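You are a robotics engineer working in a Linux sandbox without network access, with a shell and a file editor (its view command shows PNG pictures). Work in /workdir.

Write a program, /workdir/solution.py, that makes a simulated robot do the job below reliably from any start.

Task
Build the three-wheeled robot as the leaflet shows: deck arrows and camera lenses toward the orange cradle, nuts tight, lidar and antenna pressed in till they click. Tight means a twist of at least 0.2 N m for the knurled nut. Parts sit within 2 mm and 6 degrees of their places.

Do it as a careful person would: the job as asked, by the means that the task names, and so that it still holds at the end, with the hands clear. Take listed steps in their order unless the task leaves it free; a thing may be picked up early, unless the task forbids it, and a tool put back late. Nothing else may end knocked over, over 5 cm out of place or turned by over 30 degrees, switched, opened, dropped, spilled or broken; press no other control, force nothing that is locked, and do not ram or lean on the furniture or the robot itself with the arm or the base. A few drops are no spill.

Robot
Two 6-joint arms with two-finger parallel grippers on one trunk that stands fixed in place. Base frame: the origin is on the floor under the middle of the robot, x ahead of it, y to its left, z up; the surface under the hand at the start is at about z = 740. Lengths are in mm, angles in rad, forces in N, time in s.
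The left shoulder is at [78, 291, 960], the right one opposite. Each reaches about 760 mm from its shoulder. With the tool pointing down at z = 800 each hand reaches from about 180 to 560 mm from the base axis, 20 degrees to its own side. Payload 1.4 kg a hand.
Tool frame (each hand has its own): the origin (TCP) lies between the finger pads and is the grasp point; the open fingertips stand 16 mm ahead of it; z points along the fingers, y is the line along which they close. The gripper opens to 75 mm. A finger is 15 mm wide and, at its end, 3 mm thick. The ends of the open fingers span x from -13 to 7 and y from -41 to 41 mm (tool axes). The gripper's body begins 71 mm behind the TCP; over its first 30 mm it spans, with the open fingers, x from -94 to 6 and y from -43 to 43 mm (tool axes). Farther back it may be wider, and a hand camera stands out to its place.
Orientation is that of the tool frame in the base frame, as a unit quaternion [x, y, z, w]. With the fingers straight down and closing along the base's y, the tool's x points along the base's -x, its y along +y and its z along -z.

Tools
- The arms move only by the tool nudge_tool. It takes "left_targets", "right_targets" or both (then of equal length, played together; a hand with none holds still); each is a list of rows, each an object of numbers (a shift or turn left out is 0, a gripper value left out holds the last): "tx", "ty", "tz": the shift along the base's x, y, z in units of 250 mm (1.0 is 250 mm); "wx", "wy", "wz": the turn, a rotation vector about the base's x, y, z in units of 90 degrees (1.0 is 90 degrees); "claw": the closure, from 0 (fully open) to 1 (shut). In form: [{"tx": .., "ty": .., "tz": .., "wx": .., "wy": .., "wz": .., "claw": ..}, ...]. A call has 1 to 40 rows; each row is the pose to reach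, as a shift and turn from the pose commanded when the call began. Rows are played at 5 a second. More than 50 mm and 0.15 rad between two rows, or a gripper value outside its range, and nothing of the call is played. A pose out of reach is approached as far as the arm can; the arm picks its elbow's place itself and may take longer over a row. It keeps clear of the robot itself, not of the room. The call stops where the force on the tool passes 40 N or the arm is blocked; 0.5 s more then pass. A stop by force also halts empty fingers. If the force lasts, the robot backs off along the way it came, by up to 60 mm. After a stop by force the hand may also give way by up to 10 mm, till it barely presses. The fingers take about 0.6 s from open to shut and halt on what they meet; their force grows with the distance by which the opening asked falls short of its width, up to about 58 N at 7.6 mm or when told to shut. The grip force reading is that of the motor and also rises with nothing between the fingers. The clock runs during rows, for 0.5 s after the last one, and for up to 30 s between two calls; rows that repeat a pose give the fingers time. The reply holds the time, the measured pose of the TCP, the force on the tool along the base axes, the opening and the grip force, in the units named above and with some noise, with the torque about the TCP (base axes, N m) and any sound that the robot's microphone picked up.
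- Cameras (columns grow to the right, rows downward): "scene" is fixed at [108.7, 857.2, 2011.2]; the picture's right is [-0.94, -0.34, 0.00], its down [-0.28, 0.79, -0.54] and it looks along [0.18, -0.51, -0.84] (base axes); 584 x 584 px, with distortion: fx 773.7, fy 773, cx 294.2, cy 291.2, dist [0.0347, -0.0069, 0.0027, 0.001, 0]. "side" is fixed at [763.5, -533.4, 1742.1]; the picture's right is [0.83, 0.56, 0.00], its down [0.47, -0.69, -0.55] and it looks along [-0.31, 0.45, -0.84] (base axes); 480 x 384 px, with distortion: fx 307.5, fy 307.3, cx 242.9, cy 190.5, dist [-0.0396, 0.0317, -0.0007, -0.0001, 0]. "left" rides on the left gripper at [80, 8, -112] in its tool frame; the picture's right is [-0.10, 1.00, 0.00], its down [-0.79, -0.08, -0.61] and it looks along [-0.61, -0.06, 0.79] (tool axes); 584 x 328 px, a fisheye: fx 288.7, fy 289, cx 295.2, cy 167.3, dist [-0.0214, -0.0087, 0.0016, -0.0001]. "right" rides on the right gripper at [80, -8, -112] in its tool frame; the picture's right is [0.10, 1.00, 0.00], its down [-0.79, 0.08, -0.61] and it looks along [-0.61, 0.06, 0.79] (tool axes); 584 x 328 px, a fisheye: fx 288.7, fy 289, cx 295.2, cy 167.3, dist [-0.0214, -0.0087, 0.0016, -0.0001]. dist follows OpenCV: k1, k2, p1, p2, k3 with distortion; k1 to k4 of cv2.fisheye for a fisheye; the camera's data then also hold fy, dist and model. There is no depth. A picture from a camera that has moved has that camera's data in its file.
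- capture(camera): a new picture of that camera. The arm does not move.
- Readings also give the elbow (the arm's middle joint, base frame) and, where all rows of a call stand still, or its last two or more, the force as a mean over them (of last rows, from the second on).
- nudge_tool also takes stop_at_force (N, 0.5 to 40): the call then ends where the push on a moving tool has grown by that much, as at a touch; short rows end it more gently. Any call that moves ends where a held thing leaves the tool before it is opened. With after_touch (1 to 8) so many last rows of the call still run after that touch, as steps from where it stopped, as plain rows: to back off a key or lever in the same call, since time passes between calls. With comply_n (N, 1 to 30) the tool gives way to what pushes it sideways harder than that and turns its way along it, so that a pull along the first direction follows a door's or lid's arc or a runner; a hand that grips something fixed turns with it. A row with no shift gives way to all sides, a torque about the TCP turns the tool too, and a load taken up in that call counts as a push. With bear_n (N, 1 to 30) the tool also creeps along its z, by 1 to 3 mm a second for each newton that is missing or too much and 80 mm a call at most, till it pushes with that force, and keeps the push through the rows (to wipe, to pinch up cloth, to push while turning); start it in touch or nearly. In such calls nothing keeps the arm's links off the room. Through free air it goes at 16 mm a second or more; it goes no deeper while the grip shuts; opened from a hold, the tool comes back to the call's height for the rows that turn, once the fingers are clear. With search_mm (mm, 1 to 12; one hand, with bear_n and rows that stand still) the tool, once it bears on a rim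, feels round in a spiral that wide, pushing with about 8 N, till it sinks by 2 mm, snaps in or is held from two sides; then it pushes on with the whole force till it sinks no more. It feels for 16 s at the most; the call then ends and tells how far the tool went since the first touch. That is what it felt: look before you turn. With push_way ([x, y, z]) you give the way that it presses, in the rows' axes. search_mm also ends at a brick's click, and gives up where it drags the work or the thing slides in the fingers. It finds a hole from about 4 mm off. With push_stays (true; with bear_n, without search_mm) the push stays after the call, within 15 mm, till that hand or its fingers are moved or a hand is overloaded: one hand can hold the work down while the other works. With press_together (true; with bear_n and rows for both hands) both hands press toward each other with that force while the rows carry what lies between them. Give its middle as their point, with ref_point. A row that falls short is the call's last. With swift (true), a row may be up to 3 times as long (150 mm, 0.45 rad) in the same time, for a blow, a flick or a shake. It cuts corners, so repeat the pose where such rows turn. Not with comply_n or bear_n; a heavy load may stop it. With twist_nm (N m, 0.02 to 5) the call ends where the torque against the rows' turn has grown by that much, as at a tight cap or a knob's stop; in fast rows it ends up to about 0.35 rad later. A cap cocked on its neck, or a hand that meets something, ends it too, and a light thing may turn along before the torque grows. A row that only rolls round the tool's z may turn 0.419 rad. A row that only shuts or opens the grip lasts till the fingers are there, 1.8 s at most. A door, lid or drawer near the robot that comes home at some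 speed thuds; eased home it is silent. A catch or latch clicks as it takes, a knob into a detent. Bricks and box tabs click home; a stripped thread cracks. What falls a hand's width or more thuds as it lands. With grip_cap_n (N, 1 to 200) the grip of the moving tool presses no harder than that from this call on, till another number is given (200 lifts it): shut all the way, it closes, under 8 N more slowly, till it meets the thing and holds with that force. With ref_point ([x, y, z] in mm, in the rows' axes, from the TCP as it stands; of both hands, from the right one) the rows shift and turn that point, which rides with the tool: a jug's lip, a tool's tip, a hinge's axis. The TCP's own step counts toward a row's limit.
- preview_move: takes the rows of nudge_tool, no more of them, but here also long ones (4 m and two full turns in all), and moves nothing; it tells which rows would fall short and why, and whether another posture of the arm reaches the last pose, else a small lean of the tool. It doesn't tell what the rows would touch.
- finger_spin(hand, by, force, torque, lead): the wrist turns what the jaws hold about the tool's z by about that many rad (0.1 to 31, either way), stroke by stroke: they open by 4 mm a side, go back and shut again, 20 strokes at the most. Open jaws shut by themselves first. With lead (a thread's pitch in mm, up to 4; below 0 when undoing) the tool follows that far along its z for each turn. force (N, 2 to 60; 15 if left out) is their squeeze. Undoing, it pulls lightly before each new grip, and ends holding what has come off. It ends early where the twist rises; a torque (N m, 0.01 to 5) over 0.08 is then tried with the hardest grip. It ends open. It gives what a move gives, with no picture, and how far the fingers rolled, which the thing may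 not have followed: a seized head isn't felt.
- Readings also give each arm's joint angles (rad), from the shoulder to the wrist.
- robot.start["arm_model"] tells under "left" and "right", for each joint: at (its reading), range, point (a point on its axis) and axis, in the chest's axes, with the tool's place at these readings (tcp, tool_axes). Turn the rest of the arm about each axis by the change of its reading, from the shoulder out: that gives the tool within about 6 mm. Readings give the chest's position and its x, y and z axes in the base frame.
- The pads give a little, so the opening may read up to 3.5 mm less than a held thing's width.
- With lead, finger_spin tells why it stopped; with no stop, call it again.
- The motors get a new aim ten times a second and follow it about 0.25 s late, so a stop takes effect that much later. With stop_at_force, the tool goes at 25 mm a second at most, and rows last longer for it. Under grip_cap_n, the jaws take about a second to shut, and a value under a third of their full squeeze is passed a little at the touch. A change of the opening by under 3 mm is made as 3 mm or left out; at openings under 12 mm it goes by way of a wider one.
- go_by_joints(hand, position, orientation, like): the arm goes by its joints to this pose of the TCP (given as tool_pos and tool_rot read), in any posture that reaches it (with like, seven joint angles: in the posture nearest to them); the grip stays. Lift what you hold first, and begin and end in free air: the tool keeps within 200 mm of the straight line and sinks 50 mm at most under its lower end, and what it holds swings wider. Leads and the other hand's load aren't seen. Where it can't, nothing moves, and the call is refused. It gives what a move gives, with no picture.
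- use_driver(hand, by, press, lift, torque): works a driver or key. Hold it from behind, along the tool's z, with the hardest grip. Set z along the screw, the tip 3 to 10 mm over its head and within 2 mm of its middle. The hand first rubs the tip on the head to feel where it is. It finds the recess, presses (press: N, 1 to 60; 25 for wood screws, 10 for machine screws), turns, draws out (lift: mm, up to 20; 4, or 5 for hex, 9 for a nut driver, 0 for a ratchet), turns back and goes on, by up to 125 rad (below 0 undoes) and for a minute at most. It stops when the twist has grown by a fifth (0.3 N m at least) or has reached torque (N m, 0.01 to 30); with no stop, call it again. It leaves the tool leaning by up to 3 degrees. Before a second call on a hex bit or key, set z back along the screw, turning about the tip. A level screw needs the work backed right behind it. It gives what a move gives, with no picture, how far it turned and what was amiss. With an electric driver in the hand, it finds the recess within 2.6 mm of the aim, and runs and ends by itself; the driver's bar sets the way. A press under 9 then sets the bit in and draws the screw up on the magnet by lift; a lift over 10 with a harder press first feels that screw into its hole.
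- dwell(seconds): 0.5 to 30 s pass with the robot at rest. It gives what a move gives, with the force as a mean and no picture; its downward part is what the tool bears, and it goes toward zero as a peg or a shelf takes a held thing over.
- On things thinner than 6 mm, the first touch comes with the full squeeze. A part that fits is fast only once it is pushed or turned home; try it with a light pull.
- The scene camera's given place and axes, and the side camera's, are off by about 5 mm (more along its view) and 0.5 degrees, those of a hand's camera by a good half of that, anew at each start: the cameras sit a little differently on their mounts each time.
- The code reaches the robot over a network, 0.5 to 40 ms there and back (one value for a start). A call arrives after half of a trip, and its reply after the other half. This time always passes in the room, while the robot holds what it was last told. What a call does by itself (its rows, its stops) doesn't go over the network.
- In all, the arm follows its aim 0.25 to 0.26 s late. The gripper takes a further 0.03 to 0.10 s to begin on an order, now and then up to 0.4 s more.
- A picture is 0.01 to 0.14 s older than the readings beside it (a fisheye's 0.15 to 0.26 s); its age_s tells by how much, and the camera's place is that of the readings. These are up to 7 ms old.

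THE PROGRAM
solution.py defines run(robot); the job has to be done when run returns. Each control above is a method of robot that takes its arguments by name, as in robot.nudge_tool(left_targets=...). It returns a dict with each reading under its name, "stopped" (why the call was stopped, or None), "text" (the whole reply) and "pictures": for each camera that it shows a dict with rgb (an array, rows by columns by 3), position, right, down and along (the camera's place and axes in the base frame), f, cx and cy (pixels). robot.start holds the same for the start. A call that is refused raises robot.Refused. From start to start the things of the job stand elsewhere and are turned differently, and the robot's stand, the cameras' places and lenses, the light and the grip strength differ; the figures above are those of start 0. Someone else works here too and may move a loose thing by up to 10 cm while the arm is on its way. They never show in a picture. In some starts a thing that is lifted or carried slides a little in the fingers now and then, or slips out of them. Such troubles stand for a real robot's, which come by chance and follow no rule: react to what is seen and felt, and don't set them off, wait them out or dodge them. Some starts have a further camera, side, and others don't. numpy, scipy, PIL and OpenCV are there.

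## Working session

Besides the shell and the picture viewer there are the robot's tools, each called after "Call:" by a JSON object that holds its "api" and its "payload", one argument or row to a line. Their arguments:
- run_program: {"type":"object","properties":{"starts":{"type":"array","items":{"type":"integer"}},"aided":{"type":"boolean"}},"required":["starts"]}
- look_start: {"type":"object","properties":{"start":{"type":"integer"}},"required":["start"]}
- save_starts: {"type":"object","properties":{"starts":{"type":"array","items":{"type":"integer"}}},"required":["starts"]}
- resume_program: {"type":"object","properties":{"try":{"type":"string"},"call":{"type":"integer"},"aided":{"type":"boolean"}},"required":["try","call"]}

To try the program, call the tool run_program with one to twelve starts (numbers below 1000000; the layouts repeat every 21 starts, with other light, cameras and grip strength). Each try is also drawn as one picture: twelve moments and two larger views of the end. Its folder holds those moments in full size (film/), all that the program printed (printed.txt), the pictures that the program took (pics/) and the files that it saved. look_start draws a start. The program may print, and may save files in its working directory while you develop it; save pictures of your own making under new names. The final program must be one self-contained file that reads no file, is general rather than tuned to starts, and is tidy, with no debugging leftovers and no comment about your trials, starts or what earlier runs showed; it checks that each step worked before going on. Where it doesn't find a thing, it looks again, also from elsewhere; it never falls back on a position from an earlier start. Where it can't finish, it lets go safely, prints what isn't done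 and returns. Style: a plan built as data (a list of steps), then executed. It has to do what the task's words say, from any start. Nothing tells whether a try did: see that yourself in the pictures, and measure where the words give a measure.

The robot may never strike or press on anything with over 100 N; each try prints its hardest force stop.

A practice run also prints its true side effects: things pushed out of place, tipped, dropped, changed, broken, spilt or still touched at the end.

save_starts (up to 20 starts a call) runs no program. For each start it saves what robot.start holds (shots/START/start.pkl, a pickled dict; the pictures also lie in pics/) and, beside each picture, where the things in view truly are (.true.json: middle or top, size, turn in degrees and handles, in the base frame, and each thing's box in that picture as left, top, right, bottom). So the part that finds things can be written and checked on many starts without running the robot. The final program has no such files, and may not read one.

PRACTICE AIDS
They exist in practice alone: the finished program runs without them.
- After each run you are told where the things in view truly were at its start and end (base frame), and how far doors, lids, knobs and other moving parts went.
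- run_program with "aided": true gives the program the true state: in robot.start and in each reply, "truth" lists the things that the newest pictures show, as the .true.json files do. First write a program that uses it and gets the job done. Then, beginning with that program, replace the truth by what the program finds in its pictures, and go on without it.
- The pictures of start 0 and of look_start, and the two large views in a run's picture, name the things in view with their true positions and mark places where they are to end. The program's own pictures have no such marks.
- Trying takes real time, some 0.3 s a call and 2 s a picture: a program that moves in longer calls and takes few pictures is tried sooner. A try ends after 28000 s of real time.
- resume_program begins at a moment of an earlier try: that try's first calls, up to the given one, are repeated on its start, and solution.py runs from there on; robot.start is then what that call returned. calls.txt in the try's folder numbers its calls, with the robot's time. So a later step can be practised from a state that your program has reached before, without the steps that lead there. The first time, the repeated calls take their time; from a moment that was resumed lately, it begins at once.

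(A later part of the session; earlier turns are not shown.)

```bash
cd /workdir && wc -l src/*.py && grep -v " fit " runs/013_start14/notes.txt | tail -80 | cut -c1-220
```

```text
   152 src/a_math.py
   135 src/b_shapes.py
   173 src/c_parts.py
   486 src/d_vision.py
   219 src/e_search.py
   177 src/f_arm.py
   132 src/g_space.py
   131 src/h_eyes.py
   173 src/i_grasps.py
   215 src/j_hands.py
    15 src/k_plan.py
  2008 total
[41 87s] found short [307.82 110.64 754.87]
[41 88s]   candidate short [281.95 -46.42 755.09] 3861.07 2.87 0.77
[41 88s] found short [281.87 -46.52 755.06]
[41 88s]   candidate short [ 239.04 -424.78  755.35] 1981.19 2.78 0.81
[41 89s] found short [ 239.05 -424.06  758.69]
[41 89s] checkpoint surveyed
[41 92s] === STEP 0 drive
[41 92s] plan drive direct 0.66 best 0.66 pick 0.25 seat 0.66
[41 92s] move left 35.10 True [344.02 -21.09 785.03] [-25.82  23.76 124.88  33.07  -1.05 -25.89] [-43.54  51.11  73.25  56.29   0.5  -43.48]
[47 109s] pick miss [ 0.61 -0.58  0.91 -0.15  0.36 -0.12] above 18.79 opening 51.10
[47 109s] pick miss [ 0.61 -0.58  0.91 -0.15  0.36 -0.12]
[49 111s] gripped 35.50 35.10 49.70
[57 122s] align [  5.53 -18.3   -1.41  -0.45  -0.17  -0.12] sd [0.16 0.14 0.24 0.42 0.22 0.14]
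[65 128s]   settled [ 0.06  0.39  0.07 -0.02 -0.56  0.98]
[67 130s] align [-1.19  0.1   0.09 -0.03 -0.52  1.06] sd [0.15 0.15 0.22 0.36 0.18 0.13]
[75 137s]   settled [ 0.94  1.11  0.1  -0.06 -0.57 -0.13]
[77 139s] align [ 1.58  1.25  0.34 -0.1  -0.63 -0.08] sd [0.13 0.14 0.21 0.32 0.16 0.12]
[85 146s]   settled [-0.26 -1.07  0.3  -0.38 -0.43 -1.27]
[87 147s] align [-0.89 -2.21  0.44 -0.49 -0.42 -1.21] sd [0.14 0.14 0.19 0.29 0.15 0.12]
[95 154s]   settled [-0.25 -0.92 -0.17 -0.38 -0.34 -0.34]
[96 156s] sunk -2.37 [ 0.45 -0.25 -9.03 -0.93 -0.69 -0.53]
[99 160s] align [-1.05 -2.12  1.99 -0.86 -0.7  -0.67] sd [0.15 0.14 0.21 0.31 0.23 0.16]
[107 166s]   settled [-1.25 -0.09 -0.31 -0.54 -0.3  -0.78]
[109 167s] align [-1.18 -0.84 -0.55 -0.53 -0.23 -0.64] sd [0.14 0.14 0.21 0.28 0.18 0.13]
[110 168s]   settled [ 0.1   0.42 -0.62 -0.43 -0.32 -0.29]
[112 170s] align [-0.28 -0.23 -0.62 -0.46 -0.27 -0.28] sd [0.13 0.13 0.17 0.26 0.15 0.12]
[113 172s] sunk -0.15 [ -0.71   1.42 -11.25  -0.81  -0.5   -0.15]
[116 175s] align [-4.88  7.76  0.38 -0.37 -0.43 -0.09] sd [0.14 0.13 0.21 0.29 0.24 0.15]
[124 183s]   settled [ 1.43  0.33 -0.35 -0.6  -0.31 -0.14]
[126 185s] align [ 0.74 -1.2  -0.76 -0.66 -0.26 -0.25] sd [0.14 0.14 0.21 0.27 0.18 0.13]
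[134 192s]   settled [-0.37  0.83 -0.34 -0.56 -0.38  1.25]
[136 194s] align [-1.01  1.5  -0.5  -0.51 -0.31  1.38] sd [0.13 0.14 0.2  0.25 0.16 0.12]
[144 201s]   settled [-2.1  -0.19 -0.35 -0.79 -0.18 -0.01]
[146 203s] align [-2.32  0.59 -0.37 -0.77 -0.15  0.04] sd [0.13 0.14 0.2  0.24 0.14 0.12]
[154 210s]   settled [ 4.32 -2.96  0.56 -0.87 -0.57  0.79]
[155 211s] sunk -0.02 [ -0.08   1.58 -11.38  -1.07  -0.56   0.73]
[158 214s] align [ 0.14  2.57  0.7  -0.8  -0.53  0.76] sd [0.15 0.14 0.22 0.28 0.23 0.16]
[166 221s]   settled [ 0.49  0.65 -0.2  -0.63 -0.45  1.62]
[168 223s] align [-0.67  2.33 -0.56 -0.53 -0.34  1.64] sd [0.14 0.13 0.21 0.25 0.18 0.13]
[176 230s]   settled [ 1.52 -1.73 -0.   -0.74 -0.57 -1.15]
[178 232s] align [ 1.67 -3.79 -0.13 -0.81 -0.57 -1.2 ] sd [0.14 0.14 0.2  0.24 0.16 0.12]
[186 239s]   settled [ 1.76 -2.39 -0.03 -0.67 -0.75 -0.78]
[188 241s] align [ 4.12 -5.18  0.37 -0.85 -0.87 -0.72] sd [0.13 0.14 0.2  0.23 0.14 0.12]
[196 248s]   settled [ 4.57 -3.34  0.16 -0.6  -1.09  0.39]
[197 250s] sunk -1.39 [  3.63  -1.62 -10.01  -1.1   -2.1    0.43]
[200 255s] align [13.27 -3.7   0.53 -0.61 -1.3   0.47] sd [0.15 0.15 0.22 0.27 0.24 0.16]
[208 264s]   settled [-2.27  1.48  0.33 -0.71 -0.68 -0.18]
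[210 266s] align [-2.62  0.08 -0.29 -0.71 -0.58 -0.05] sd [0.14 0.14 0.21 0.25 0.18 0.13]
[218 273s]   settled [ 2.65 -2.04  0.43 -0.68 -0.93  0.89]
[220 275s] align [ 3.58 -2.32  0.45 -0.73 -0.96  0.91] sd [0.13 0.14 0.2  0.23 0.16 0.12]
[228 283s]   settled [-0.35 -0.05 -0.09 -0.56 -0.9   1.33]
[230 285s] align [-0.17  0.59 -0.4  -0.48 -0.87  1.42] sd [0.13 0.14 0.2  0.22 0.14 0.12]
[238 292s]   settled [-0.59 -1.35 -0.3  -0.93 -0.53 -0.5 ]
[239 293s] sunk -4.89 [-0.3  -0.37 -6.51 -1.81 -1.42 -0.35]
[240 295s] down [-0.08 -0.79 -0.43 -0.05 -0.12  0.21] drop 0.00
[245 299s] verify (0.66 0.65) [-0.03 -0.31  0.29 -1.04 -0.28  0.52]
[245 302s] checkpoint done 0
[245 302s] === STEP 1 drive
[245 302s] plan drive direct 3.18 best 3.18 pick 2.02 seat 0.63
[245 302s] move left 51.20 True [460.95 -88.72 785.03] [  8.49   2.69 167.51 -10.93 -37.06 -60.31] [-45.61  63.06  56.55  29.91   0.1   16.66]
[251 310s] pick miss [1.76 1.29 0.66 0.02 0.35 0.22] above 32.54 opening 65.20
[252 311s] pick miss [ 1.14  0.34 -0.29 -0.   -0.2   0.16]
[254 312s] gripped 53.40 51.20 50.20
[256 316s] Traceback (most recent call last):
  File "solution.py", line 2074, in run
    try: dev_main(_TAPE)
         ~~~~~~~~^^^^^^^
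  File "solution.py", line 2093, in dev_main
    hands.place(step); checkpoint(eyes, f"done {k}")
    ~~~~~~~~~~~^^^^^^
  File "solution.py", line 1992, in place
    if self.pick(body, move):
       ~~~~~~~~~^^^^^^^^^^^^
  File "solution.py", line 1854, in pick
    self.check_hold(arm)
    ~~~~~~~~~~~~~~~^^^^^
  File "solution.py", line 1865, in check_hold
    raise Trouble(f"the {KINDS[body.kind].name} is not in the fingers as meant")
<run_path>.Trouble: the drive unit is not in the fingers as meant
```

```bash
cd /workdir && cat src/j_hands.py src/k_plan.py dev/m_main.py
```

```text
# ---------------------------------------------------------------- handling

GAP = 4.0


@dataclass
class Step:
    """One part and its seat: a frame on the base part, and how far above it the part begins to engage."""
    kind: str
    base: str
    frame: np.ndarray
    entry: float
    drops: tuple = (0,)
    finish: str = "rest"


class Hands:
    """Picks parts up, sets them down and seats them."""

    def __init__(self, eyes):
        self.eyes, self.rig, self.sight, self.planner = eyes, eyes.rig, eyes.sight, Planner(eyes.rig)

    def tool_for(self, body, frame):
        """The pose of the tool that puts the part that it holds at this frame."""
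        return frame @ inverse(self.sight.belief.values[body])

    def spare(self, arm, body, tool, width, most):
        """The opening that leaves the fingers as much room beside the part as beside all else."""
        openings = np.minimum(width + 2 * np.arange(3.5, most + 0.1, 0.5), OPEN)
        postures, space = arm.joints_for(np.array([backed(tool, height) for height in (0, 12, 25)])), Space(arm, skip=[body])
        room = [min(space.gaps(arm.balls(postures, opening, loaded=False), floor=1).min() + 1.5, (opening - width) / 2)
                for opening in openings]
        return openings[np.argmax(room)]

    def pick(self, body, move):
        arm, sight = move.arm, self.sight

        def goal():
            return sight.where(body) @ move.turn @ move.grasp

        opening = self.spare(arm, body, goal(), move.width, 8)
        travel(arm, arm.joints_for(backed(goal(), HOVER)), opening)
        if not self.eyes.check(self.eyes.shoot(arm.hand), body):
            return False
        spare = (opening - move.width) / 2
        weights = np.diag(1 / np.array([2, min(2, spare / 3), 3, 0.04, 0.06, 0.04])) @ twist_axes(goal()).T
        tips = carry(goal(), [(-5, 0, 15), (7, 0, 15)])
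        above = max(carry(sight.where(body), HANDLE_CORNERS[body.kind])[:, 2].max() - tips[:, 2].min() + 6, 10)
        arm.follow(arm.line(backed(goal(), above)), pace=20)
        if not self.eyes.check(self.eyes.shoot(arm.hand), body):
            return False
        arm.settle(backed(goal(), above), weights, 4)
        arm.follow(arm.line(goal(), 5), pace=10, touching=True)
        note("pick miss", twist_between(arm.tool, goal()) @ twist_axes(goal()) * np.repeat([1, 57.3], 3), "above", above, "opening", opening)  #dbg
        arm.settle(goal(), np.diag(1 / np.array([1.5, 1.2, 1.5, 0.05, 0.07, 0.05])) @ twist_axes(goal()).T, 3, touching=True)
        note("pick miss", twist_between(arm.tool, goal()) @ twist_axes(goal()) * np.repeat([1, 57.3], 3))  #dbg
        if norm(twist_between(arm.tool, goal())[:3]) > 5:
            raise Trouble(f"the fingers do not get down beside the {KINDS[body.kind].name}")
        arm.relax()
        arm.grip(0)
        note("gripped", arm.opening, move.width, self.rig.reply[arm.hand + "_gripper_force"])  #dbg
        if not -4.5 < arm.opening - move.width < 2.5:
            raise Trouble(f"the fingers do not hold the {KINDS[body.kind].name} as meant")
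        sight.attach(body, arm.hand, move.turn @ move.grasp)
        arm.follow(arm.line(shift(z=HOVER) @ arm.tool), pace=15, touching=True)
        self.check_hold(arm)
        return True

    def check_hold(self, arm):
        """Measures anew how the part sits in the fingers."""
        body = arm.load
        self.sight.loosen_grip(body, spread(1.5, 0.1, 1.5, 0.3, 3, 0.3))
        picture = self.eyes.shoot(arm.hand)
        if self.sight.fit(picture, body, 0.4) == 0:
            self.sight.loosen_grip(body, spread(6, 0.5, 6, 2, 15, 2))
            if self.sight.fit(picture, body, 0.4) == 0:
                raise Trouble(f"the {KINDS[body.kind].name} is not in the fingers as meant")

    def let_go(self, arm, width, rise, cov):
        body = arm.load
        opening = self.spare(arm, body, arm.tool, width, 5)
        arm.relax()
        self.sight.release(body, cov)
        arm.grip(opening)
        arm.follow(arm.line(backed(arm.tool, rise)), pace=20, touching=True)

    def set_down(self, arm, frame, width):
        body = arm.load
        travel(arm, arm.joints_for(shift(z=HOVER) @ self.tool_for(body, frame)))
        self.check_hold(arm)
        arm.follow(arm.line(shift(z=6) @ self.tool_for(body, frame)), pace=20)
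        arm.follow(arm.line(shift(z=-4) @ self.tool_for(body, frame), 4), pace=5, touching=True)
        note("set down", twist_between(self.sight.where(body), frame) * np.repeat([1, 57.3], 3))  #dbg
        self.let_go(arm, width, HOVER, spread(2, 2, 2, 3, 3, 3))
        self.eyes.check(self.eyes.shoot(arm.hand), body)

    # ---- seating

    def seat_frame(self, step):
        return self.sight.where(self.eyes.parts(step.base)[0]) @ step.frame

    def seat_frames(self, step):
        """All frames at which the part may be let go, and what each costs."""
        turns, drops = KINDS[step.kind].turns, np.array(step.drops)
        return (shift(z=drops)[:, None] @ self.seat_frame(step) @ turns).reshape(-1, 4, 4), np.repeat(drops / 24, len(turns))

    def miss(self, body, step):
        """The twist from the part to its seat, turns that don't matter aside."""
        frame, seat, turns = self.sight.where(body), self.seat_frame(step), KINDS[step.kind].turns
        if len(turns) < len(ROUND):
            return min((twist_between(frame, goal) for goal in seat @ turns), key=lambda twist: norm(twist[3:]))
        axis = frame[:3, 2] * (np.sign(frame[2, 2]) if len(turns) > len(ROUND) else 1)
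        lean = np.cross(axis, seat[:3, 2])
        return np.r_[seat[:3, 3] - frame[:3, 3], unit(lean) * np.arctan2(norm(lean), axis @ seat[:3, 2])]

    def aligned(self, body, step, height):
        """The pose of the tool that holds the part square over its seat, this far up."""
        return self.tool_for(body, shift(z=height) @ twisted(self.sight.where(body), self.miss(body, step)))

    def height(self, body, step):
        return -self.miss(body, step)[2]

    def watch(self, arm, step, way):
        """Brings the other hand's camera to where it sees the seat from another side; gives the cameras to look with."""
        other, target = self.rig.other(arm), carry(self.seat_frame(step), (0, 0, step.entry + SHAPES[step.kind].corners[:, 2].min()))
        view = self.sight.where(self.eyes.album[-1])[:3, 2] * (1, 1, 0)
        try:
            space = Space.beside(other, way)
            other.follow(Space.beside(other).route(space.viewpoint(target, 190, 330, 32, unlike=[unit(view)])))
            return arm.hand, other.hand
        except Trouble:
            return arm.hand,

    def align(self, arm, step, cameras, offset):
        """Holds the part just over its seat, so that turning the shoulder alone brings it in."""
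        body, sight, round_ = arm.load, self.sight, len(KINDS[step.kind].turns) >= len(ROUND)
        for attempt in range(4):
            for camera in cameras:
                sight.fit(self.eyes.shoot(camera), body, 0.4)
            joints = arm.joints_for(pose(at=offset) @ self.aligned(body, step, step.entry - 0.5))
            goal = arm.tool_at(joints - (0, GAP / -arm.jacobian(arm.tool[:3, 3])[2, 1], 0, 0, 0, 0))
            foot = sight.where(body)[:3, 3] + UP * body.shape.corners[:, 2].min()
            way = arm.jacobian(foot)[:3, 1]
            weights = np.diag([1 / 0.35, 1 / 0.35, 1 / 2.5, 35, 35, 0 if round_ else SPANS[step.kind] / 0.35])
            weights[:2, 2] = -way[:2] / way[2] / 0.35
            weights = weights @ twist_at(foot - arm.tool[:3, 3])
            note("align", weights @ twist_between(arm.tool, goal), "sd", np.sqrt(np.diag(sight.relation(body, self.eyes.chassis) @ sight.belief.cov @ sight.relation(body, self.eyes.chassis).T)) * np.repeat([1, 57.3], 3))  #dbg
            if norm(weights @ twist_between(arm.tool, goal)) < 1.3:
                return
            arm.settle(goal, weights)
            note("  settled", weights @ twist_between(arm.tool, goal))  #dbg

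    def sink(self, arm, distance):
        """Lowers the hand by the shoulder alone."""
        arm.follow([arm.joints + (0, distance / -arm.jacobian(arm.tool[:3, 3])[2, 1], 0, 0, 0, 0)], pace=4, touching=True)

    def insert(self, arm, step, cameras):
        body, offset = arm.load, np.zeros(3)
        for attempt in range(8):
            self.align(arm, step, cameras, offset)
            self.sink(arm, self.height(body, step) - step.entry + 7)
            note("sunk", self.height(body, step) - step.entry, self.miss(body, step) * np.repeat([1, 57.3], 3))  #dbg
            if self.height(body, step) < step.entry - 3:
                return
            self.sink(arm, -GAP)
            self.sight.loosen_grip(body, spread(0.3, 0.05, 0.3, 0.2, 0.7, 0.2))
            offset = self.sight.random.normal(size=3) * (0.4, 0.4, 0)
        raise Trouble(f"the {KINDS[step.kind].name} does not go into its seat")

    def seat(self, arm, step, move):
        body, drop = arm.load, (move.target - self.seat_frame(step))[2, 3]
        way = arm.joints_for(shift(z=np.linspace(step.entry + 14 - drop, 0, 4)) @ self.tool_for(body, move.target))
        if not np.isfinite(way).all():
            raise Trouble(f"the {KINDS[step.kind].name} is not held so that it reaches its seat")
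        travel(arm, way[0])
        self.check_hold(arm)
        cameras = self.watch(arm, step, way[1:])
        arm.follow(arm.line(self.aligned(body, step, step.entry + GAP + 2)), pace=10)
        self.insert(arm, step, cameras)
        arm.follow(arm.line(self.aligned(body, step, drop - 4), 6), pace=8, touching=True)
        note("down", self.miss(body, step) * np.repeat([1, 57.3], 3), "drop", drop)  #dbg
        self.let_go(arm, move.width, max(step.entry + 12 - drop, 30), np.zeros((6, 6)))
        return self.verify(body, step, cameras)

    def verify(self, body, step, cameras):
        """Tells by eye whether the part sits in its seat."""
        sight, base = self.sight, self.eyes.parts(step.base)[0]
        seat = twisted(sight.where(body), self.miss(body, step))
        sight.tie(body, base, seat, spread(1.5, 1.5, 4, 3, 3, 3))
        shares = [sight.fit(self.eyes.shoot(camera), body, 0.4) for camera in cameras]
        miss = self.miss(body, step)
        note("verify", shares, miss * np.repeat([1, 57.3], 3))  #dbg
        body.seated = any(shares) and norm(miss[:3]) < 1.7 and norm(miss[3:]) < radians(4)
        return body.seated

    def place(self, step):
        """Takes a part of the step's kind to its seat, if need be in several moves."""
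        for attempt in range(6):
            body = min((body for body in self.eyes.parts(step.kind) if not body.seated),
                       key=lambda body: norm((self.sight.where(body) - self.seat_frame(step))[:3, 3]))
            move = self.planner.plan(body, *self.seat_frames(step), step.entry + 14)
            note("move", move.arm.hand, move.width, move.final, move.target[:3, 3], np.degrees(move.arm.joints_for(self.sight.where(body) @ move.turn @ move.grasp)), np.degrees(move.arm.joints_for(move.target @ move.grasp)))  #dbg
            self.eyes.keep(0)
            if self.pick(body, move):
                if not move.final:
                    self.set_down(move.arm, move.target, move.width)
                elif self.seat(move.arm, step, move):
                    return
                else:
                    raise Trouble("not seated")


SPANS = {"drive": 20, "lower": 66, "upper": 66, "battery": 36, "computer": 28, "stereo": 33}
HANDLE_CORNERS = {kind: np.vstack([carry(frame, box((-x, x), (-width / 2, width / 2), (-z, z), None)[0]) for frame, width, x, z in handles[:1]])
                  for kind, handles in HANDLES.items()}
# ---------------------------------------------------------------- the job

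PLAN = [
    *(Step("drive", "chassis", third @ shift(78, 0, 45), 11.4) for third in THIRDS),
    *(Step("short", "chassis", third @ shift(-STUD_OUT, 0, 45), 101, (0, 12, 24, 36)) for third in THIRDS),
    Step("lower", "chassis", shift(z=60), 71, (0, 10, 20)),
    Step("computer", "lower", shift(52.1, 0, 4), 7),
    Step("battery", "lower", shift(-8.1, 0, 4), 12),
    *(Step("long", "chassis", third @ shift(-STUD_OUT, 0, 89), 67, (0, 12, 24, 36)) for third in THIRDS),
    Step("upper", "chassis", shift(z=114), 17),
    *(Step("nut", "chassis", third @ shift(-STUD_OUT, 0, 118), 13, finish="screw") for third in THIRDS),
    Step("antenna", "upper", shift(-30.2, 52, 12.6), 10, finish="press"),
    Step("lidar", "upper", shift(z=8.7), 8.3, finish="press"),
    Step("stereo", "upper", shift(57.9, 0, 4), 7),
]
RESUME = None; FIRST = 0; LAST = 19
def dev_main(robot):
    if RESUME:
        import glob
        run, n = RESUME; _TAPE.base = n
        eyes = thaw(open(glob.glob(f"/workdir/runs/{run}*/state_{n}.bin")[0], "rb").read()); rig = eyes.rig
    else:
        rig = Rig(robot); eyes = Eyes(rig)
        eyes.calibrate(); eyes.survey(); checkpoint(eyes, "surveyed")
    hands = Hands(eyes)
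    for k, step in list(enumerate(PLAN))[FIRST:LAST]:
        note("=== STEP", k, step.kind)
        hands.place(step); checkpoint(eyes, f"done {k}")
```

```bash
cd /workdir && cat src/a_math.py src/f_arm.py src/g_space.py
```

```text
"""Builds the three-wheeled robot of the leaflet with two soft arms.

Every part has a model of convex solids. Fitting these models to the edges in the pictures tells where
the parts are and, in the same filter, how far the arms truly are from their readings. A planner picks
hand and grasp so that both the pick and the seat can be reached, by way of the bench where need be.
PLAN lists the leaflet's steps; each is checked by eye and by feel before the next one begins.
Lengths are in mm, angles in rad unless a name or a call says degrees.
"""
import itertools
from contextlib import suppress
from dataclasses import dataclass

import cv2
import numpy as np
from numpy import radians
from numpy.linalg import norm
from scipy.spatial import ConvexHull
from scipy.spatial.distance import cdist
from scipy.spatial.transform import Rotation

BENCH = 740.0
UP = np.array([0.0, 0.0, 1.0])
HANDS = ("left", "right")


# ---------------------------------------------------------------- poses

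def pose(rotation=np.eye(3), at=(0, 0, 0)):
    rotation, at = np.asarray(rotation, float), np.asarray(at, float)
    out = np.zeros(np.broadcast_shapes(rotation.shape[:-2], at.shape[:-1]) + (4, 4))
    out[..., :3, :3], out[..., :3, 3], out[..., 3, 3] = rotation, at, 1
    return out


def turn(axis, angle):
    """The pose (or poses) turned about x, y or z."""
    angle = np.asarray(angle, float)
    i, j = {"x": (1, 2), "y": (2, 0), "z": (0, 1)}[axis]
    out = np.tile(np.eye(4), angle.shape + (1, 1))
    out[..., i, i] = out[..., j, j] = np.cos(angle)
    out[..., j, i], out[..., i, j] = np.sin(angle), -np.sin(angle)
    return out


def shift(x=0.0, y=0.0, z=0.0):
    return pose(at=np.stack(np.broadcast_arrays(x, y, z), -1))


def inverse(frame):
    back = np.swapaxes(frame[..., :3, :3], -1, -2)
    return pose(back, -(back @ frame[..., :3, 3:])[..., 0])


def carry(frame, points):
    """Points of a frame (or of each of several) in the frame's parent."""
    return np.asarray(points, float) @ np.swapaxes(frame[..., :3, :3], -1, -2) + (
        frame[..., None, :3, 3] if frame.ndim > 2 else frame[:3, 3])


def spin(vector):
    return Rotation.from_rotvec(vector).as_matrix()


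def twisted(frame, twist):
    """The frame shifted by twist[:3] and turned about its own origin by twist[3:], in its parent's axes."""
    return pose(spin(twist[..., 3:]) @ frame[:3, :3], frame[:3, 3] + twist[..., :3])


def twist_between(start, end):
    return np.r_[end[:3, 3] - start[:3, 3], Rotation.from_matrix(end[:3, :3] @ start[:3, :3].T).as_rotvec()]


def twist_at(offset):
    """Takes a twist to a point that lies at this offset from the twist's own."""
    out = np.eye(6)
    out[:3, 3:] = np.cross(np.eye(3), offset).T
    return out


def twist_axes(frame):
    return np.kron(np.eye(2), frame[:3, :3])


def unit(vectors):
    return vectors / np.maximum(norm(vectors, axis=-1, keepdims=True), 1e-12)


def spread(*sigmas):
    """Covariance of a pose from its spread in x, y, z (mm) and about x, y, z (degrees)."""
    return np.diag(np.r_[sigmas[:3], radians(sigmas[3:])] ** 2)


# ---------------------------------------------------------------- arm geometry

SIDE = {"left": -1, "right": 1}
JOINT_LOW = np.array([-2.55, -1.535, 0.035, -1.535, -1.535, -2.059])
JOINT_HIGH = np.array([2.55, 2.059, 3.054, 1.535, 1.535, 2.059])
LINKS = np.array([(0, 0, 0), (20, 0, 0), (0, 0, 264), (-60, 0, 245), (0, 0, 74), (0, 0, 0), (44, 0, 166.3)], float)
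JOINT_AXES = "zyyyxz"


def arm_base(hand):
    return np.array([60.0, -300.0 * SIDE[hand], 960.0])


def arm_frames(hand, joints):
    """The frames of the six joints and of the tool."""
    frame, frames = pose(at=arm_base(hand)), []
    for k, axis in enumerate(JOINT_AXES):
        frame = frame @ pose(at=LINKS[k]) @ turn(axis, joints[..., k])
        frames.append(frame)
    return frames + [frame @ pose(at=LINKS[6])]


def tool_at(hand, joints):
    return arm_frames(hand, joints)[-1]


def jacobian(hand, joints, point):
    frames = arm_frames(hand, joints)
    axes = np.array([frame[:3, "xyz".index(axis)] for frame, axis in zip(frames, JOINT_AXES)])
    levers = point - np.array([frame[:3, 3] for frame in frames[:6]])
    return np.vstack([np.cross(axes, levers).T, axes.T])


def joints_for(hand, tool):
    """Joint angles for tool poses; nan where the arm is too short."""
    wrist = tool[..., :3, 3] - tool[..., :3, :3] @ LINKS[6] - arm_base(hand)
    heading = np.arctan2(wrist[..., 1], wrist[..., 0])
    m = turn("z", -heading) @ tool
    pitch = np.arctan2(m[..., 0, 2], m[..., 2, 2]) % (2 * np.pi)
    out = np.hypot(wrist[..., 0], wrist[..., 1]) - LINKS[1, 0] - LINKS[4, 2] * np.sin(pitch)
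    high = wrist[..., 2] - LINKS[4, 2] * np.cos(pitch)
    upper, fore = norm(LINKS[2]), norm(LINKS[3])
    cosine = (out ** 2 + high ** 2 - upper ** 2 - fore ** 2) / (2 * upper * fore)
    bend = np.arccos(np.where(abs(cosine) <= 1, cosine, np.nan))
    shoulder = np.arctan2(out, high) - np.arctan2(fore * np.sin(bend), upper + fore * np.cos(bend))
    elbow = bend + np.arctan2(-LINKS[3, 0], LINKS[3, 2])
    return np.stack([heading, shoulder, elbow, pitch - shoulder - elbow,
                     -np.arcsin(np.clip(m[..., 1, 2], -1, 1)), np.arctan2(m[..., 1, 0], m[..., 1, 1])], -1)


def gravity_load(hand, joints):
    """Roughly the arm's own weight on each joint, N m."""
    frames = arm_frames(hand, joints)
    masses = [(1, 1.4, (0, 0, 132)), (2, 1.0, (-45, 0, 125)), (3, 0.45, (45, 0, 65)), (5, 0.9, (3, 0, 50))]
    load = np.zeros(6)
    for link, mass, middle in masses:
        load[:link + 1] -= 0.00981 * mass * jacobian(hand, joints, carry(frames[link], middle))[2, :link + 1]
    return load


# ---------------------------------------------------------------- moving the arms

OPEN = 75.0
STIFFNESS = np.array([80.0, 80, 80, 10, 10, 10])
DRAG = radians([0.28, 1.5, 0.83, 0.85, 0.8, 0.82])
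SCATTER = radians([0.06, 0.15, 0.12, 0.15, 0.12, 0.12])
JOINT_SETS = [list(chosen) for count in range(1, 7) for chosen in itertools.combinations(range(6), count)]


class Trouble(Exception):
    """Something did not go as meant; the step may be tried again."""


class Arm:
    """Drives one arm by its joints. Friction makes each joint trail its aim, so the aim leads by what was learnt of that."""

    def __init__(self, rig, hand):
        self.rig, self.sight, self.hand = rig, rig.sight, hand
        self.aim, self.bias, self.drag = self.reading, radians([0, -0.15, -0.12, 0, 0, 0]), DRAG.copy()

    @property
    def reading(self):
        return self.sight.postures[self.hand].joints

    @property
    def joints(self):
        return self.sight.joints(self.hand)

    @property
    def tool(self):
        return self.sight.tool(self.hand)

    @property
    def opening(self):
        return self.sight.openings[self.hand]

    @property
    def load(self):
        return next((body for body in self.sight.bodies if body.hand == self.hand), None)

    def joints_for(self, tools):
        return joints_for(self.hand, inverse(self.sight.stand(self.hand)) @ tools)

    def tool_at(self, joints):
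        return self.sight.stand(self.hand) @ tool_at(self.hand, joints)

    def jacobian(self, point):
        stand = self.sight.stand(self.hand)
        return twist_axes(stand) @ jacobian(self.hand, self.joints, carry(inverse(stand), point))

    def strain(self, joints):
        """A cost for postures near the joints' limits or at full stretch; infinite beyond."""
        read = joints - self.sight.belief.values[self.hand, "zero"]
        room = np.minimum(read - JOINT_LOW, JOINT_HIGH - read)
        room[..., 2] = np.minimum(room[..., 2], read[..., 2] - 0.42)
        cost = (np.maximum(0.3 - room, 0) ** 2).sum(-1) * 15
        return np.where((room > 0.07).all(-1), cost, np.inf)

    def balls(self, joints, opening=None, loaded=True):
        """The balls of hand, load and arm at these postures."""
        local = hand_balls(self.hand, self.opening if opening is None else opening)
        if loaded and self.load:
            skin = carry(self.sight.belief.values[self.load], self.load.shape.skin[:int(20 + 2 * self.load.shape.radius)])
            local = np.vstack([local, np.c_[skin, np.full(len(skin), 3)]])
        links = link_balls(self.hand, joints)
        links[..., :3] = carry(self.sight.stand(self.hand), links[..., :3])
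        return np.concatenate([placed(self.tool_at(joints), local), links], -2)

    def send(self, aims, pace=47, opening=None, **options):
        """Plays these aims, with as many rows between them as the pace (mm a row) asks for."""
        rows, last = [], self.aim
        for aim in aims:
            tools = tool_at(self.hand, np.linspace(last, aim, 9))
            speed = 8 * norm([twist_between(a, b).reshape(2, 3) for a, b in zip(tools, tools[1:])], axis=2).max(0)
            count = int(max(speed[0] / pace, speed[1] / min(0.14, pace / 150))) + 1
            rows += list(np.linspace(last, aim, count + 1)[1:])
            last = aim
        rows += [last] * (3 if pace > 20 else 1)
        for first in range(0, len(rows), 40):
            start, targets = tool_at(self.hand, self.aim), []
            for self.aim in rows[first:first + 40]:
                twist = twist_between(start, tool_at(self.hand, self.aim)) / np.repeat([250, np.pi / 2], 3)
                targets.append(dict(zip(("tx", "ty", "tz", "wx", "wy", "wz"), twist.tolist())))
                if opening is not None:
                    targets[-1]["claw"] = float(np.clip(1 - opening / OPEN, 0, 1))
            reply = self.rig.take_in(self.rig.robot.nudge_tool(**{self.hand + "_targets": targets}, **options))
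            short = [key for key in reply if "out of reach" in key]
            if reply["stopped"] or short:
                self.aim = self.reading
                raise Trouble(f"the {self.hand} arm was stopped: {reply['stopped'] or short[0]}")

    def lead(self, path, push=np.zeros(6)):
        """Aims that take the true joints along the path, and the way that each joint goes last."""
        play = self.sight.postures[self.hand].factors[self.hand, "play"]
        last, lag, ways, aims = self.joints, self.aim - self.reading, np.zeros(6), []
        for goal in path:
            moving = abs(goal - last) > 2e-4
            ways, play = (np.where(moving, np.sign(goal - last), old) for old in (ways, play))
            wanted = np.where(moving, self.bias + ways * self.drag + push, lag)
            if not aims and (abs(wanted - lag) > 0.5 * self.drag).any():
                aims.append(self.reading + 0.85 * wanted + 0.15 * lag)
            aims.append(goal - self.sight.joint_error(self.sight.factors(self.hand, goal, play)) + wanted)
            last, lag = goal, wanted
        return aims, ways

    def follow(self, path, pace=47, touching=False, **options):
        """Moves the true joints along the path; in free air this also teaches how much they trail."""
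        aims, ways = self.lead(path)
        self.send(aims, pace, **options)
        if not touching:
            surprise = (self.aim - self.reading - self.bias - ways * self.drag) * abs(ways)
            self.bias += 0.5 * np.clip(surprise, -0.03, 0.03)
            self.drag = np.clip(self.drag + 0.15 * ways * surprise, 0.6 * DRAG, 1.6 * DRAG)

    def line(self, goal, step=12):
        """Joint angles along the straight way to this pose of the tool."""
        start = self.tool
        twist = twist_between(start, goal)
        count = int(max(norm(twist[:3]) / step, norm(twist[3:]) / 0.1)) + 1
        path = self.joints_for(np.array([twisted(start, twist * (k + 1) / count) for k in range(count)]))
        if not np.isfinite(path).all():
            raise Trouble(f"the {self.hand} arm does not reach that far")
        return path

    def settle(self, goal, weights, tries=8, touching=False):
        """Brings the tool so near the goal that the weighted twist is under 1, moving as few joints as will do."""
        for _ in range(tries):
            miss = weights @ twist_between(self.tool, goal)
            if norm(miss) < 1:
                return True
            slopes = weights @ self.jacobian(self.tool[:3, 3])
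            choices = []
            for chosen in JOINT_SETS:
                step, part = np.zeros(6), slopes[:, chosen]
                step[chosen] = np.linalg.solve(part.T @ part + 30 * np.eye(len(chosen)), part.T @ miss)
                choices.append((norm(miss - slopes @ step) ** 2 + norm(part * SCATTER[chosen]) ** 2, step))
            self.follow([self.joints + min(choices, key=lambda choice: choice[0])[1]], 10, touching)
        return norm(weights @ twist_between(self.tool, goal)) < 1

    def relax(self):
        """Puts each aim in the middle of its joint's dead band, so that the hand stays put when it lets go."""
        self.send([self.reading + self.bias], pace=15)

    def grip(self, opening, **options):
        self.send([self.aim], opening=opening, **options)


class Rig:
    """The robot: its readings, its cameras and its two arms."""

    def __init__(self, robot):
        self.robot, self.sight, self.sounds, self.floor = robot, Sight(), [], BENCH + 140
        self.take_in(robot.start)
        self.arms = {hand: Arm(self, hand) for hand in HANDS}
        self.fixed_cameras = [camera for camera in ("scene", "side") if camera in robot.start["pictures"]]

    def take_in(self, reply):
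        """Reads the joints, made finer by the tool's pose, which is rounded less."""
        for hand in HANDS:
            read, side = reply[hand + "_joint angles"], SIDE[hand]
            joints = np.array([side * read[0], read[1], read[3], read[4], side * (read[5] - np.pi / 2), side * read[6]])
            tool = pose(Rotation.from_quat(reply[hand + "_tool_rot"]).as_matrix(), reply[hand + "_tool_pos"])
            weights = 1 / np.repeat([0.14, 0.001], 3)
            slopes = jacobian(hand, joints, tool[:3, 3]) * weights[:, None]
            miss = twist_between(tool_at(hand, joints), tool) * weights
            joints += np.linalg.solve(slopes.T @ slopes + np.eye(6) / 0.0004 ** 2, slopes.T @ miss)
            self.sight.read(hand, joints, reply[hand + "_gripper_width"])
        self.reply = reply
        return reply

    def capture(self, camera):
        return self.sight.take(camera, self.robot.capture(camera=camera)["pictures"][camera])

    def other(self, arm):
        return next(other for other in self.arms.values() if other is not arm)


# ---------------------------------------------------------------- room to move

FAR = 45.0
PARKED = {hand: np.array([-0.45 * SIDE[hand], -0.15, 1.75, 1.2, 0, 0]) for hand in HANDS}


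class Space:
    """What one arm must keep clear of: the bench, the bodies that it does not hold, and further balls."""

    def __init__(self, arm, skip=(), balls=np.zeros((0, 4))):
        self.arm, self.balls, self.things = arm, balls, []
        for body in arm.sight.bodies:
            if body.hand != arm.hand and body not in skip:
                frame = arm.sight.where(body)
                corners = carry(frame, body.shape.corners)
                self.things.append((body.shape, inverse(frame), corners.min(0) - FAR, corners.max(0) + FAR))

    @classmethod
    def beside(cls, arm, postures=None, skip=()):
        """The space that the other arm leaves, where it is and where it is going to be."""
        other = arm.rig.other(arm)
        balls = other.balls(np.array([other.joints, *([] if postures is None else postures)]), loaded=False)
        coarse = np.concatenate([balls[:, :-10:9] + (0, 0, 0, 12), balls[:, -11:] + (0, 0, 0, 8)], 1)
        return cls(arm, skip, coarse.reshape(-1, 4))

    def gaps(self, balls, floor=None):
        """How far each ball is from everything, up to FAR."""
        flat = balls.reshape(-1, 4).astype(np.float32)
        middles, radii = flat[:, :3], flat[:, 3]
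        gaps = np.minimum(middles[:, 2] - radii - (floor or self.arm.rig.floor), FAR)
        lows, highs = (middles - radii[:, None]).T.copy(), (middles + radii[:, None]).T.copy()
        lowest, highest = lows.min(1), highs.max(1)

        def within(low, high):
            if (lowest > high).any() or (highest < low).any():
                return []
            return np.flatnonzero(((highs > low[:, None]) & (lows < high[:, None])).all(0))

        for shape, back, low, high in self.things:
            near = within(low, high)
            if len(near):
                gaps[near] = np.minimum(gaps[near], shape.distance(carry(back, middles[near])) - radii[near])
        if len(self.balls):
            reach = self.balls[:, 3:] + FAR
            near = within((self.balls[:, :3] - reach).min(0), (self.balls[:, :3] + reach).max(0))
            if len(near):
                apart = (cdist(middles[near], self.balls[:, :3]) - self.balls[:, 3]).min(1)
                gaps[near] = np.minimum(gaps[near], apart - radii[near])
        return gaps.reshape(balls.shape[:-1])

    def clearance(self, postures, opening=None):
        return self.gaps(self.arm.balls(postures, opening)).min(-1)

    def route(self, goal, opening=None, wanted=22):
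        """Joint angles from here to the goal, straight or by way of higher postures."""
        arm, random = self.arm, self.arm.sight.random
        start = arm.joints
        ends = self.clearance(np.array([start, goal]), opening)

        def raised(joints, height):
            higher = arm.joints_for(shift(z=height) @ arm.tool_at(joints))
            return higher if np.isfinite(arm.strain(higher)) else joints - (0, height / 450, 0, 0, 0, 0)

        def drawn_in(joints, share):
            return joints + share * (np.r_[joints[0], PARKED[arm.hand][1:4], joints[4:]] - joints)

        ways = [[], *([raised(start, a), raised(goal, b)] for a, b in
                      ((50, 50), (100, 50), (50, 100), (100, 100), (160, 100), (100, 160), (160, 160), (220, 220)))]
        ways += [[raised(start, height), drawn_in(start, share), drawn_in(goal, share), raised(goal, height)]
                 for share in (0.6, 1) for height in (50, 120)]
        ways += [[raised(start, random.uniform(0, 120)), drawn_in((start + goal) / 2, random.random()) + random.normal(0, 0.3, 6),
                  raised(goal, random.uniform(0, 120))] for _ in range(25)]
        best, best_lack = None, np.inf
        for way in ways:
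            if way and not np.isfinite(arm.strain(np.array(way))[1:-1]).all():
                continue
            corners = np.array([start, *way, goal])
            counts = (abs(np.diff(corners, axis=0)) @ (550, 550, 400, 250, 170, 110) / 25).astype(int) + 1
            path = np.vstack([np.linspace(a, b, n + 1)[1:] for a, b, n in zip(corners, corners[1:], counts)])
            places = arm.tool_at(np.vstack([start, path]))[:, :3, 3]
            run = np.cumsum(norm(np.diff(places, axis=0), axis=1))
            needed = np.minimum(wanted, np.minimum(ends[0] + 0.25 * run, ends[1] + 0.25 * (run[-1] - run)) - 2)
            lack = (needed - self.clearance(path, opening)).max()
            if lack < best_lack:
                best, best_lack = corners[1:], lack
            if lack <= 0:
                break
        if best_lack > 0.45 * wanted:
            raise Trouble(f"the {arm.hand} arm finds no way")
        return best

    def viewpoint(self, target, near, far, slope, unlike=(), roll=None, wanted=24):
        """A posture whose camera sees the target from about this slope, and from another side than these directions."""
        arm, count = self.arm, 4000
        low, high = np.array([(-25, -25, -45, -100, 19, -16), (25, 62, 45, 100, 29, 16)])
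        heading, tilt, side, rolled, up, across = radians(arm.sight.random.uniform(low, high, (count, 6))).T
        heading += np.arctan2(*(target - arm_base(arm.hand))[1::-1])
        tools = turn("z", heading) @ turn("y", np.pi - tilt) @ turn("x", side) @ turn("z", rolled)
        ways = (tools @ turn("y", -up) @ turn("x", across))[:, :3, 2]
        distance = arm.sight.random.uniform(near, far, count)
        tools[:, :3, 3] = target - ways * distance[:, None] - tools[:, :3, :3] @ (80, -8 * SIDE[arm.hand], -112)
        postures = arm.joints_for(tools)
        cost = (arm.strain(postures) + distance / 120 + 0.2 * norm(postures - arm.joints, axis=1)
                + ((np.arcsin(-ways[:, 2]) - radians(slope)) / 0.35) ** 2)
        cost += sum(3 * (ways @ other) ** 2 for other in unlike) + (0 if roll is None else 4 * (postures[:, 5] - roll) ** 2)
        order, best, least = np.argsort(cost)[:np.isfinite(cost).sum()], None, np.inf
        for first in range(0, min(len(order), 1200), 60):
            chunk = order[first:first + 60]
            if cost[chunk[0]] > least:
                break
            lines = target - ways[chunk, None] * np.linspace(45, distance[chunk], 14).T[..., None]
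            hidden = self.gaps(np.concatenate([lines, np.full(lines.shape[:2] + (1,), 6)], -1), BENCH).min(1) < 0
            total = np.where(self.clearance(postures[chunk]) > wanted, cost[chunk] + 4 * hidden, np.inf)
            if total.min() < least:
                best, least = chunk[total.argmin()], total.min()
        if best is None:
            raise Trouble(f"the {arm.hand} hand finds no place to look from")
        return postures[best]


def travel(arm, goal, opening=None):
    """Takes the arm to this posture; the other one makes way if need be."""
    if not np.isfinite(goal).all():
        raise Trouble(f"the {arm.hand} arm does not reach that far")
    other, path = arm.rig.other(arm), None
    if Space.beside(other, goal[None]).clearance(other.joints[None])[0] > 20:
        with suppress(Trouble):
            path = Space.beside(arm).route(goal, opening)
    if path is None:
        other.follow(Space.beside(other).route(PARKED[other.hand]))
        path = Space.beside(arm).route(goal, opening)
    arm.follow(path, opening=opening)
```

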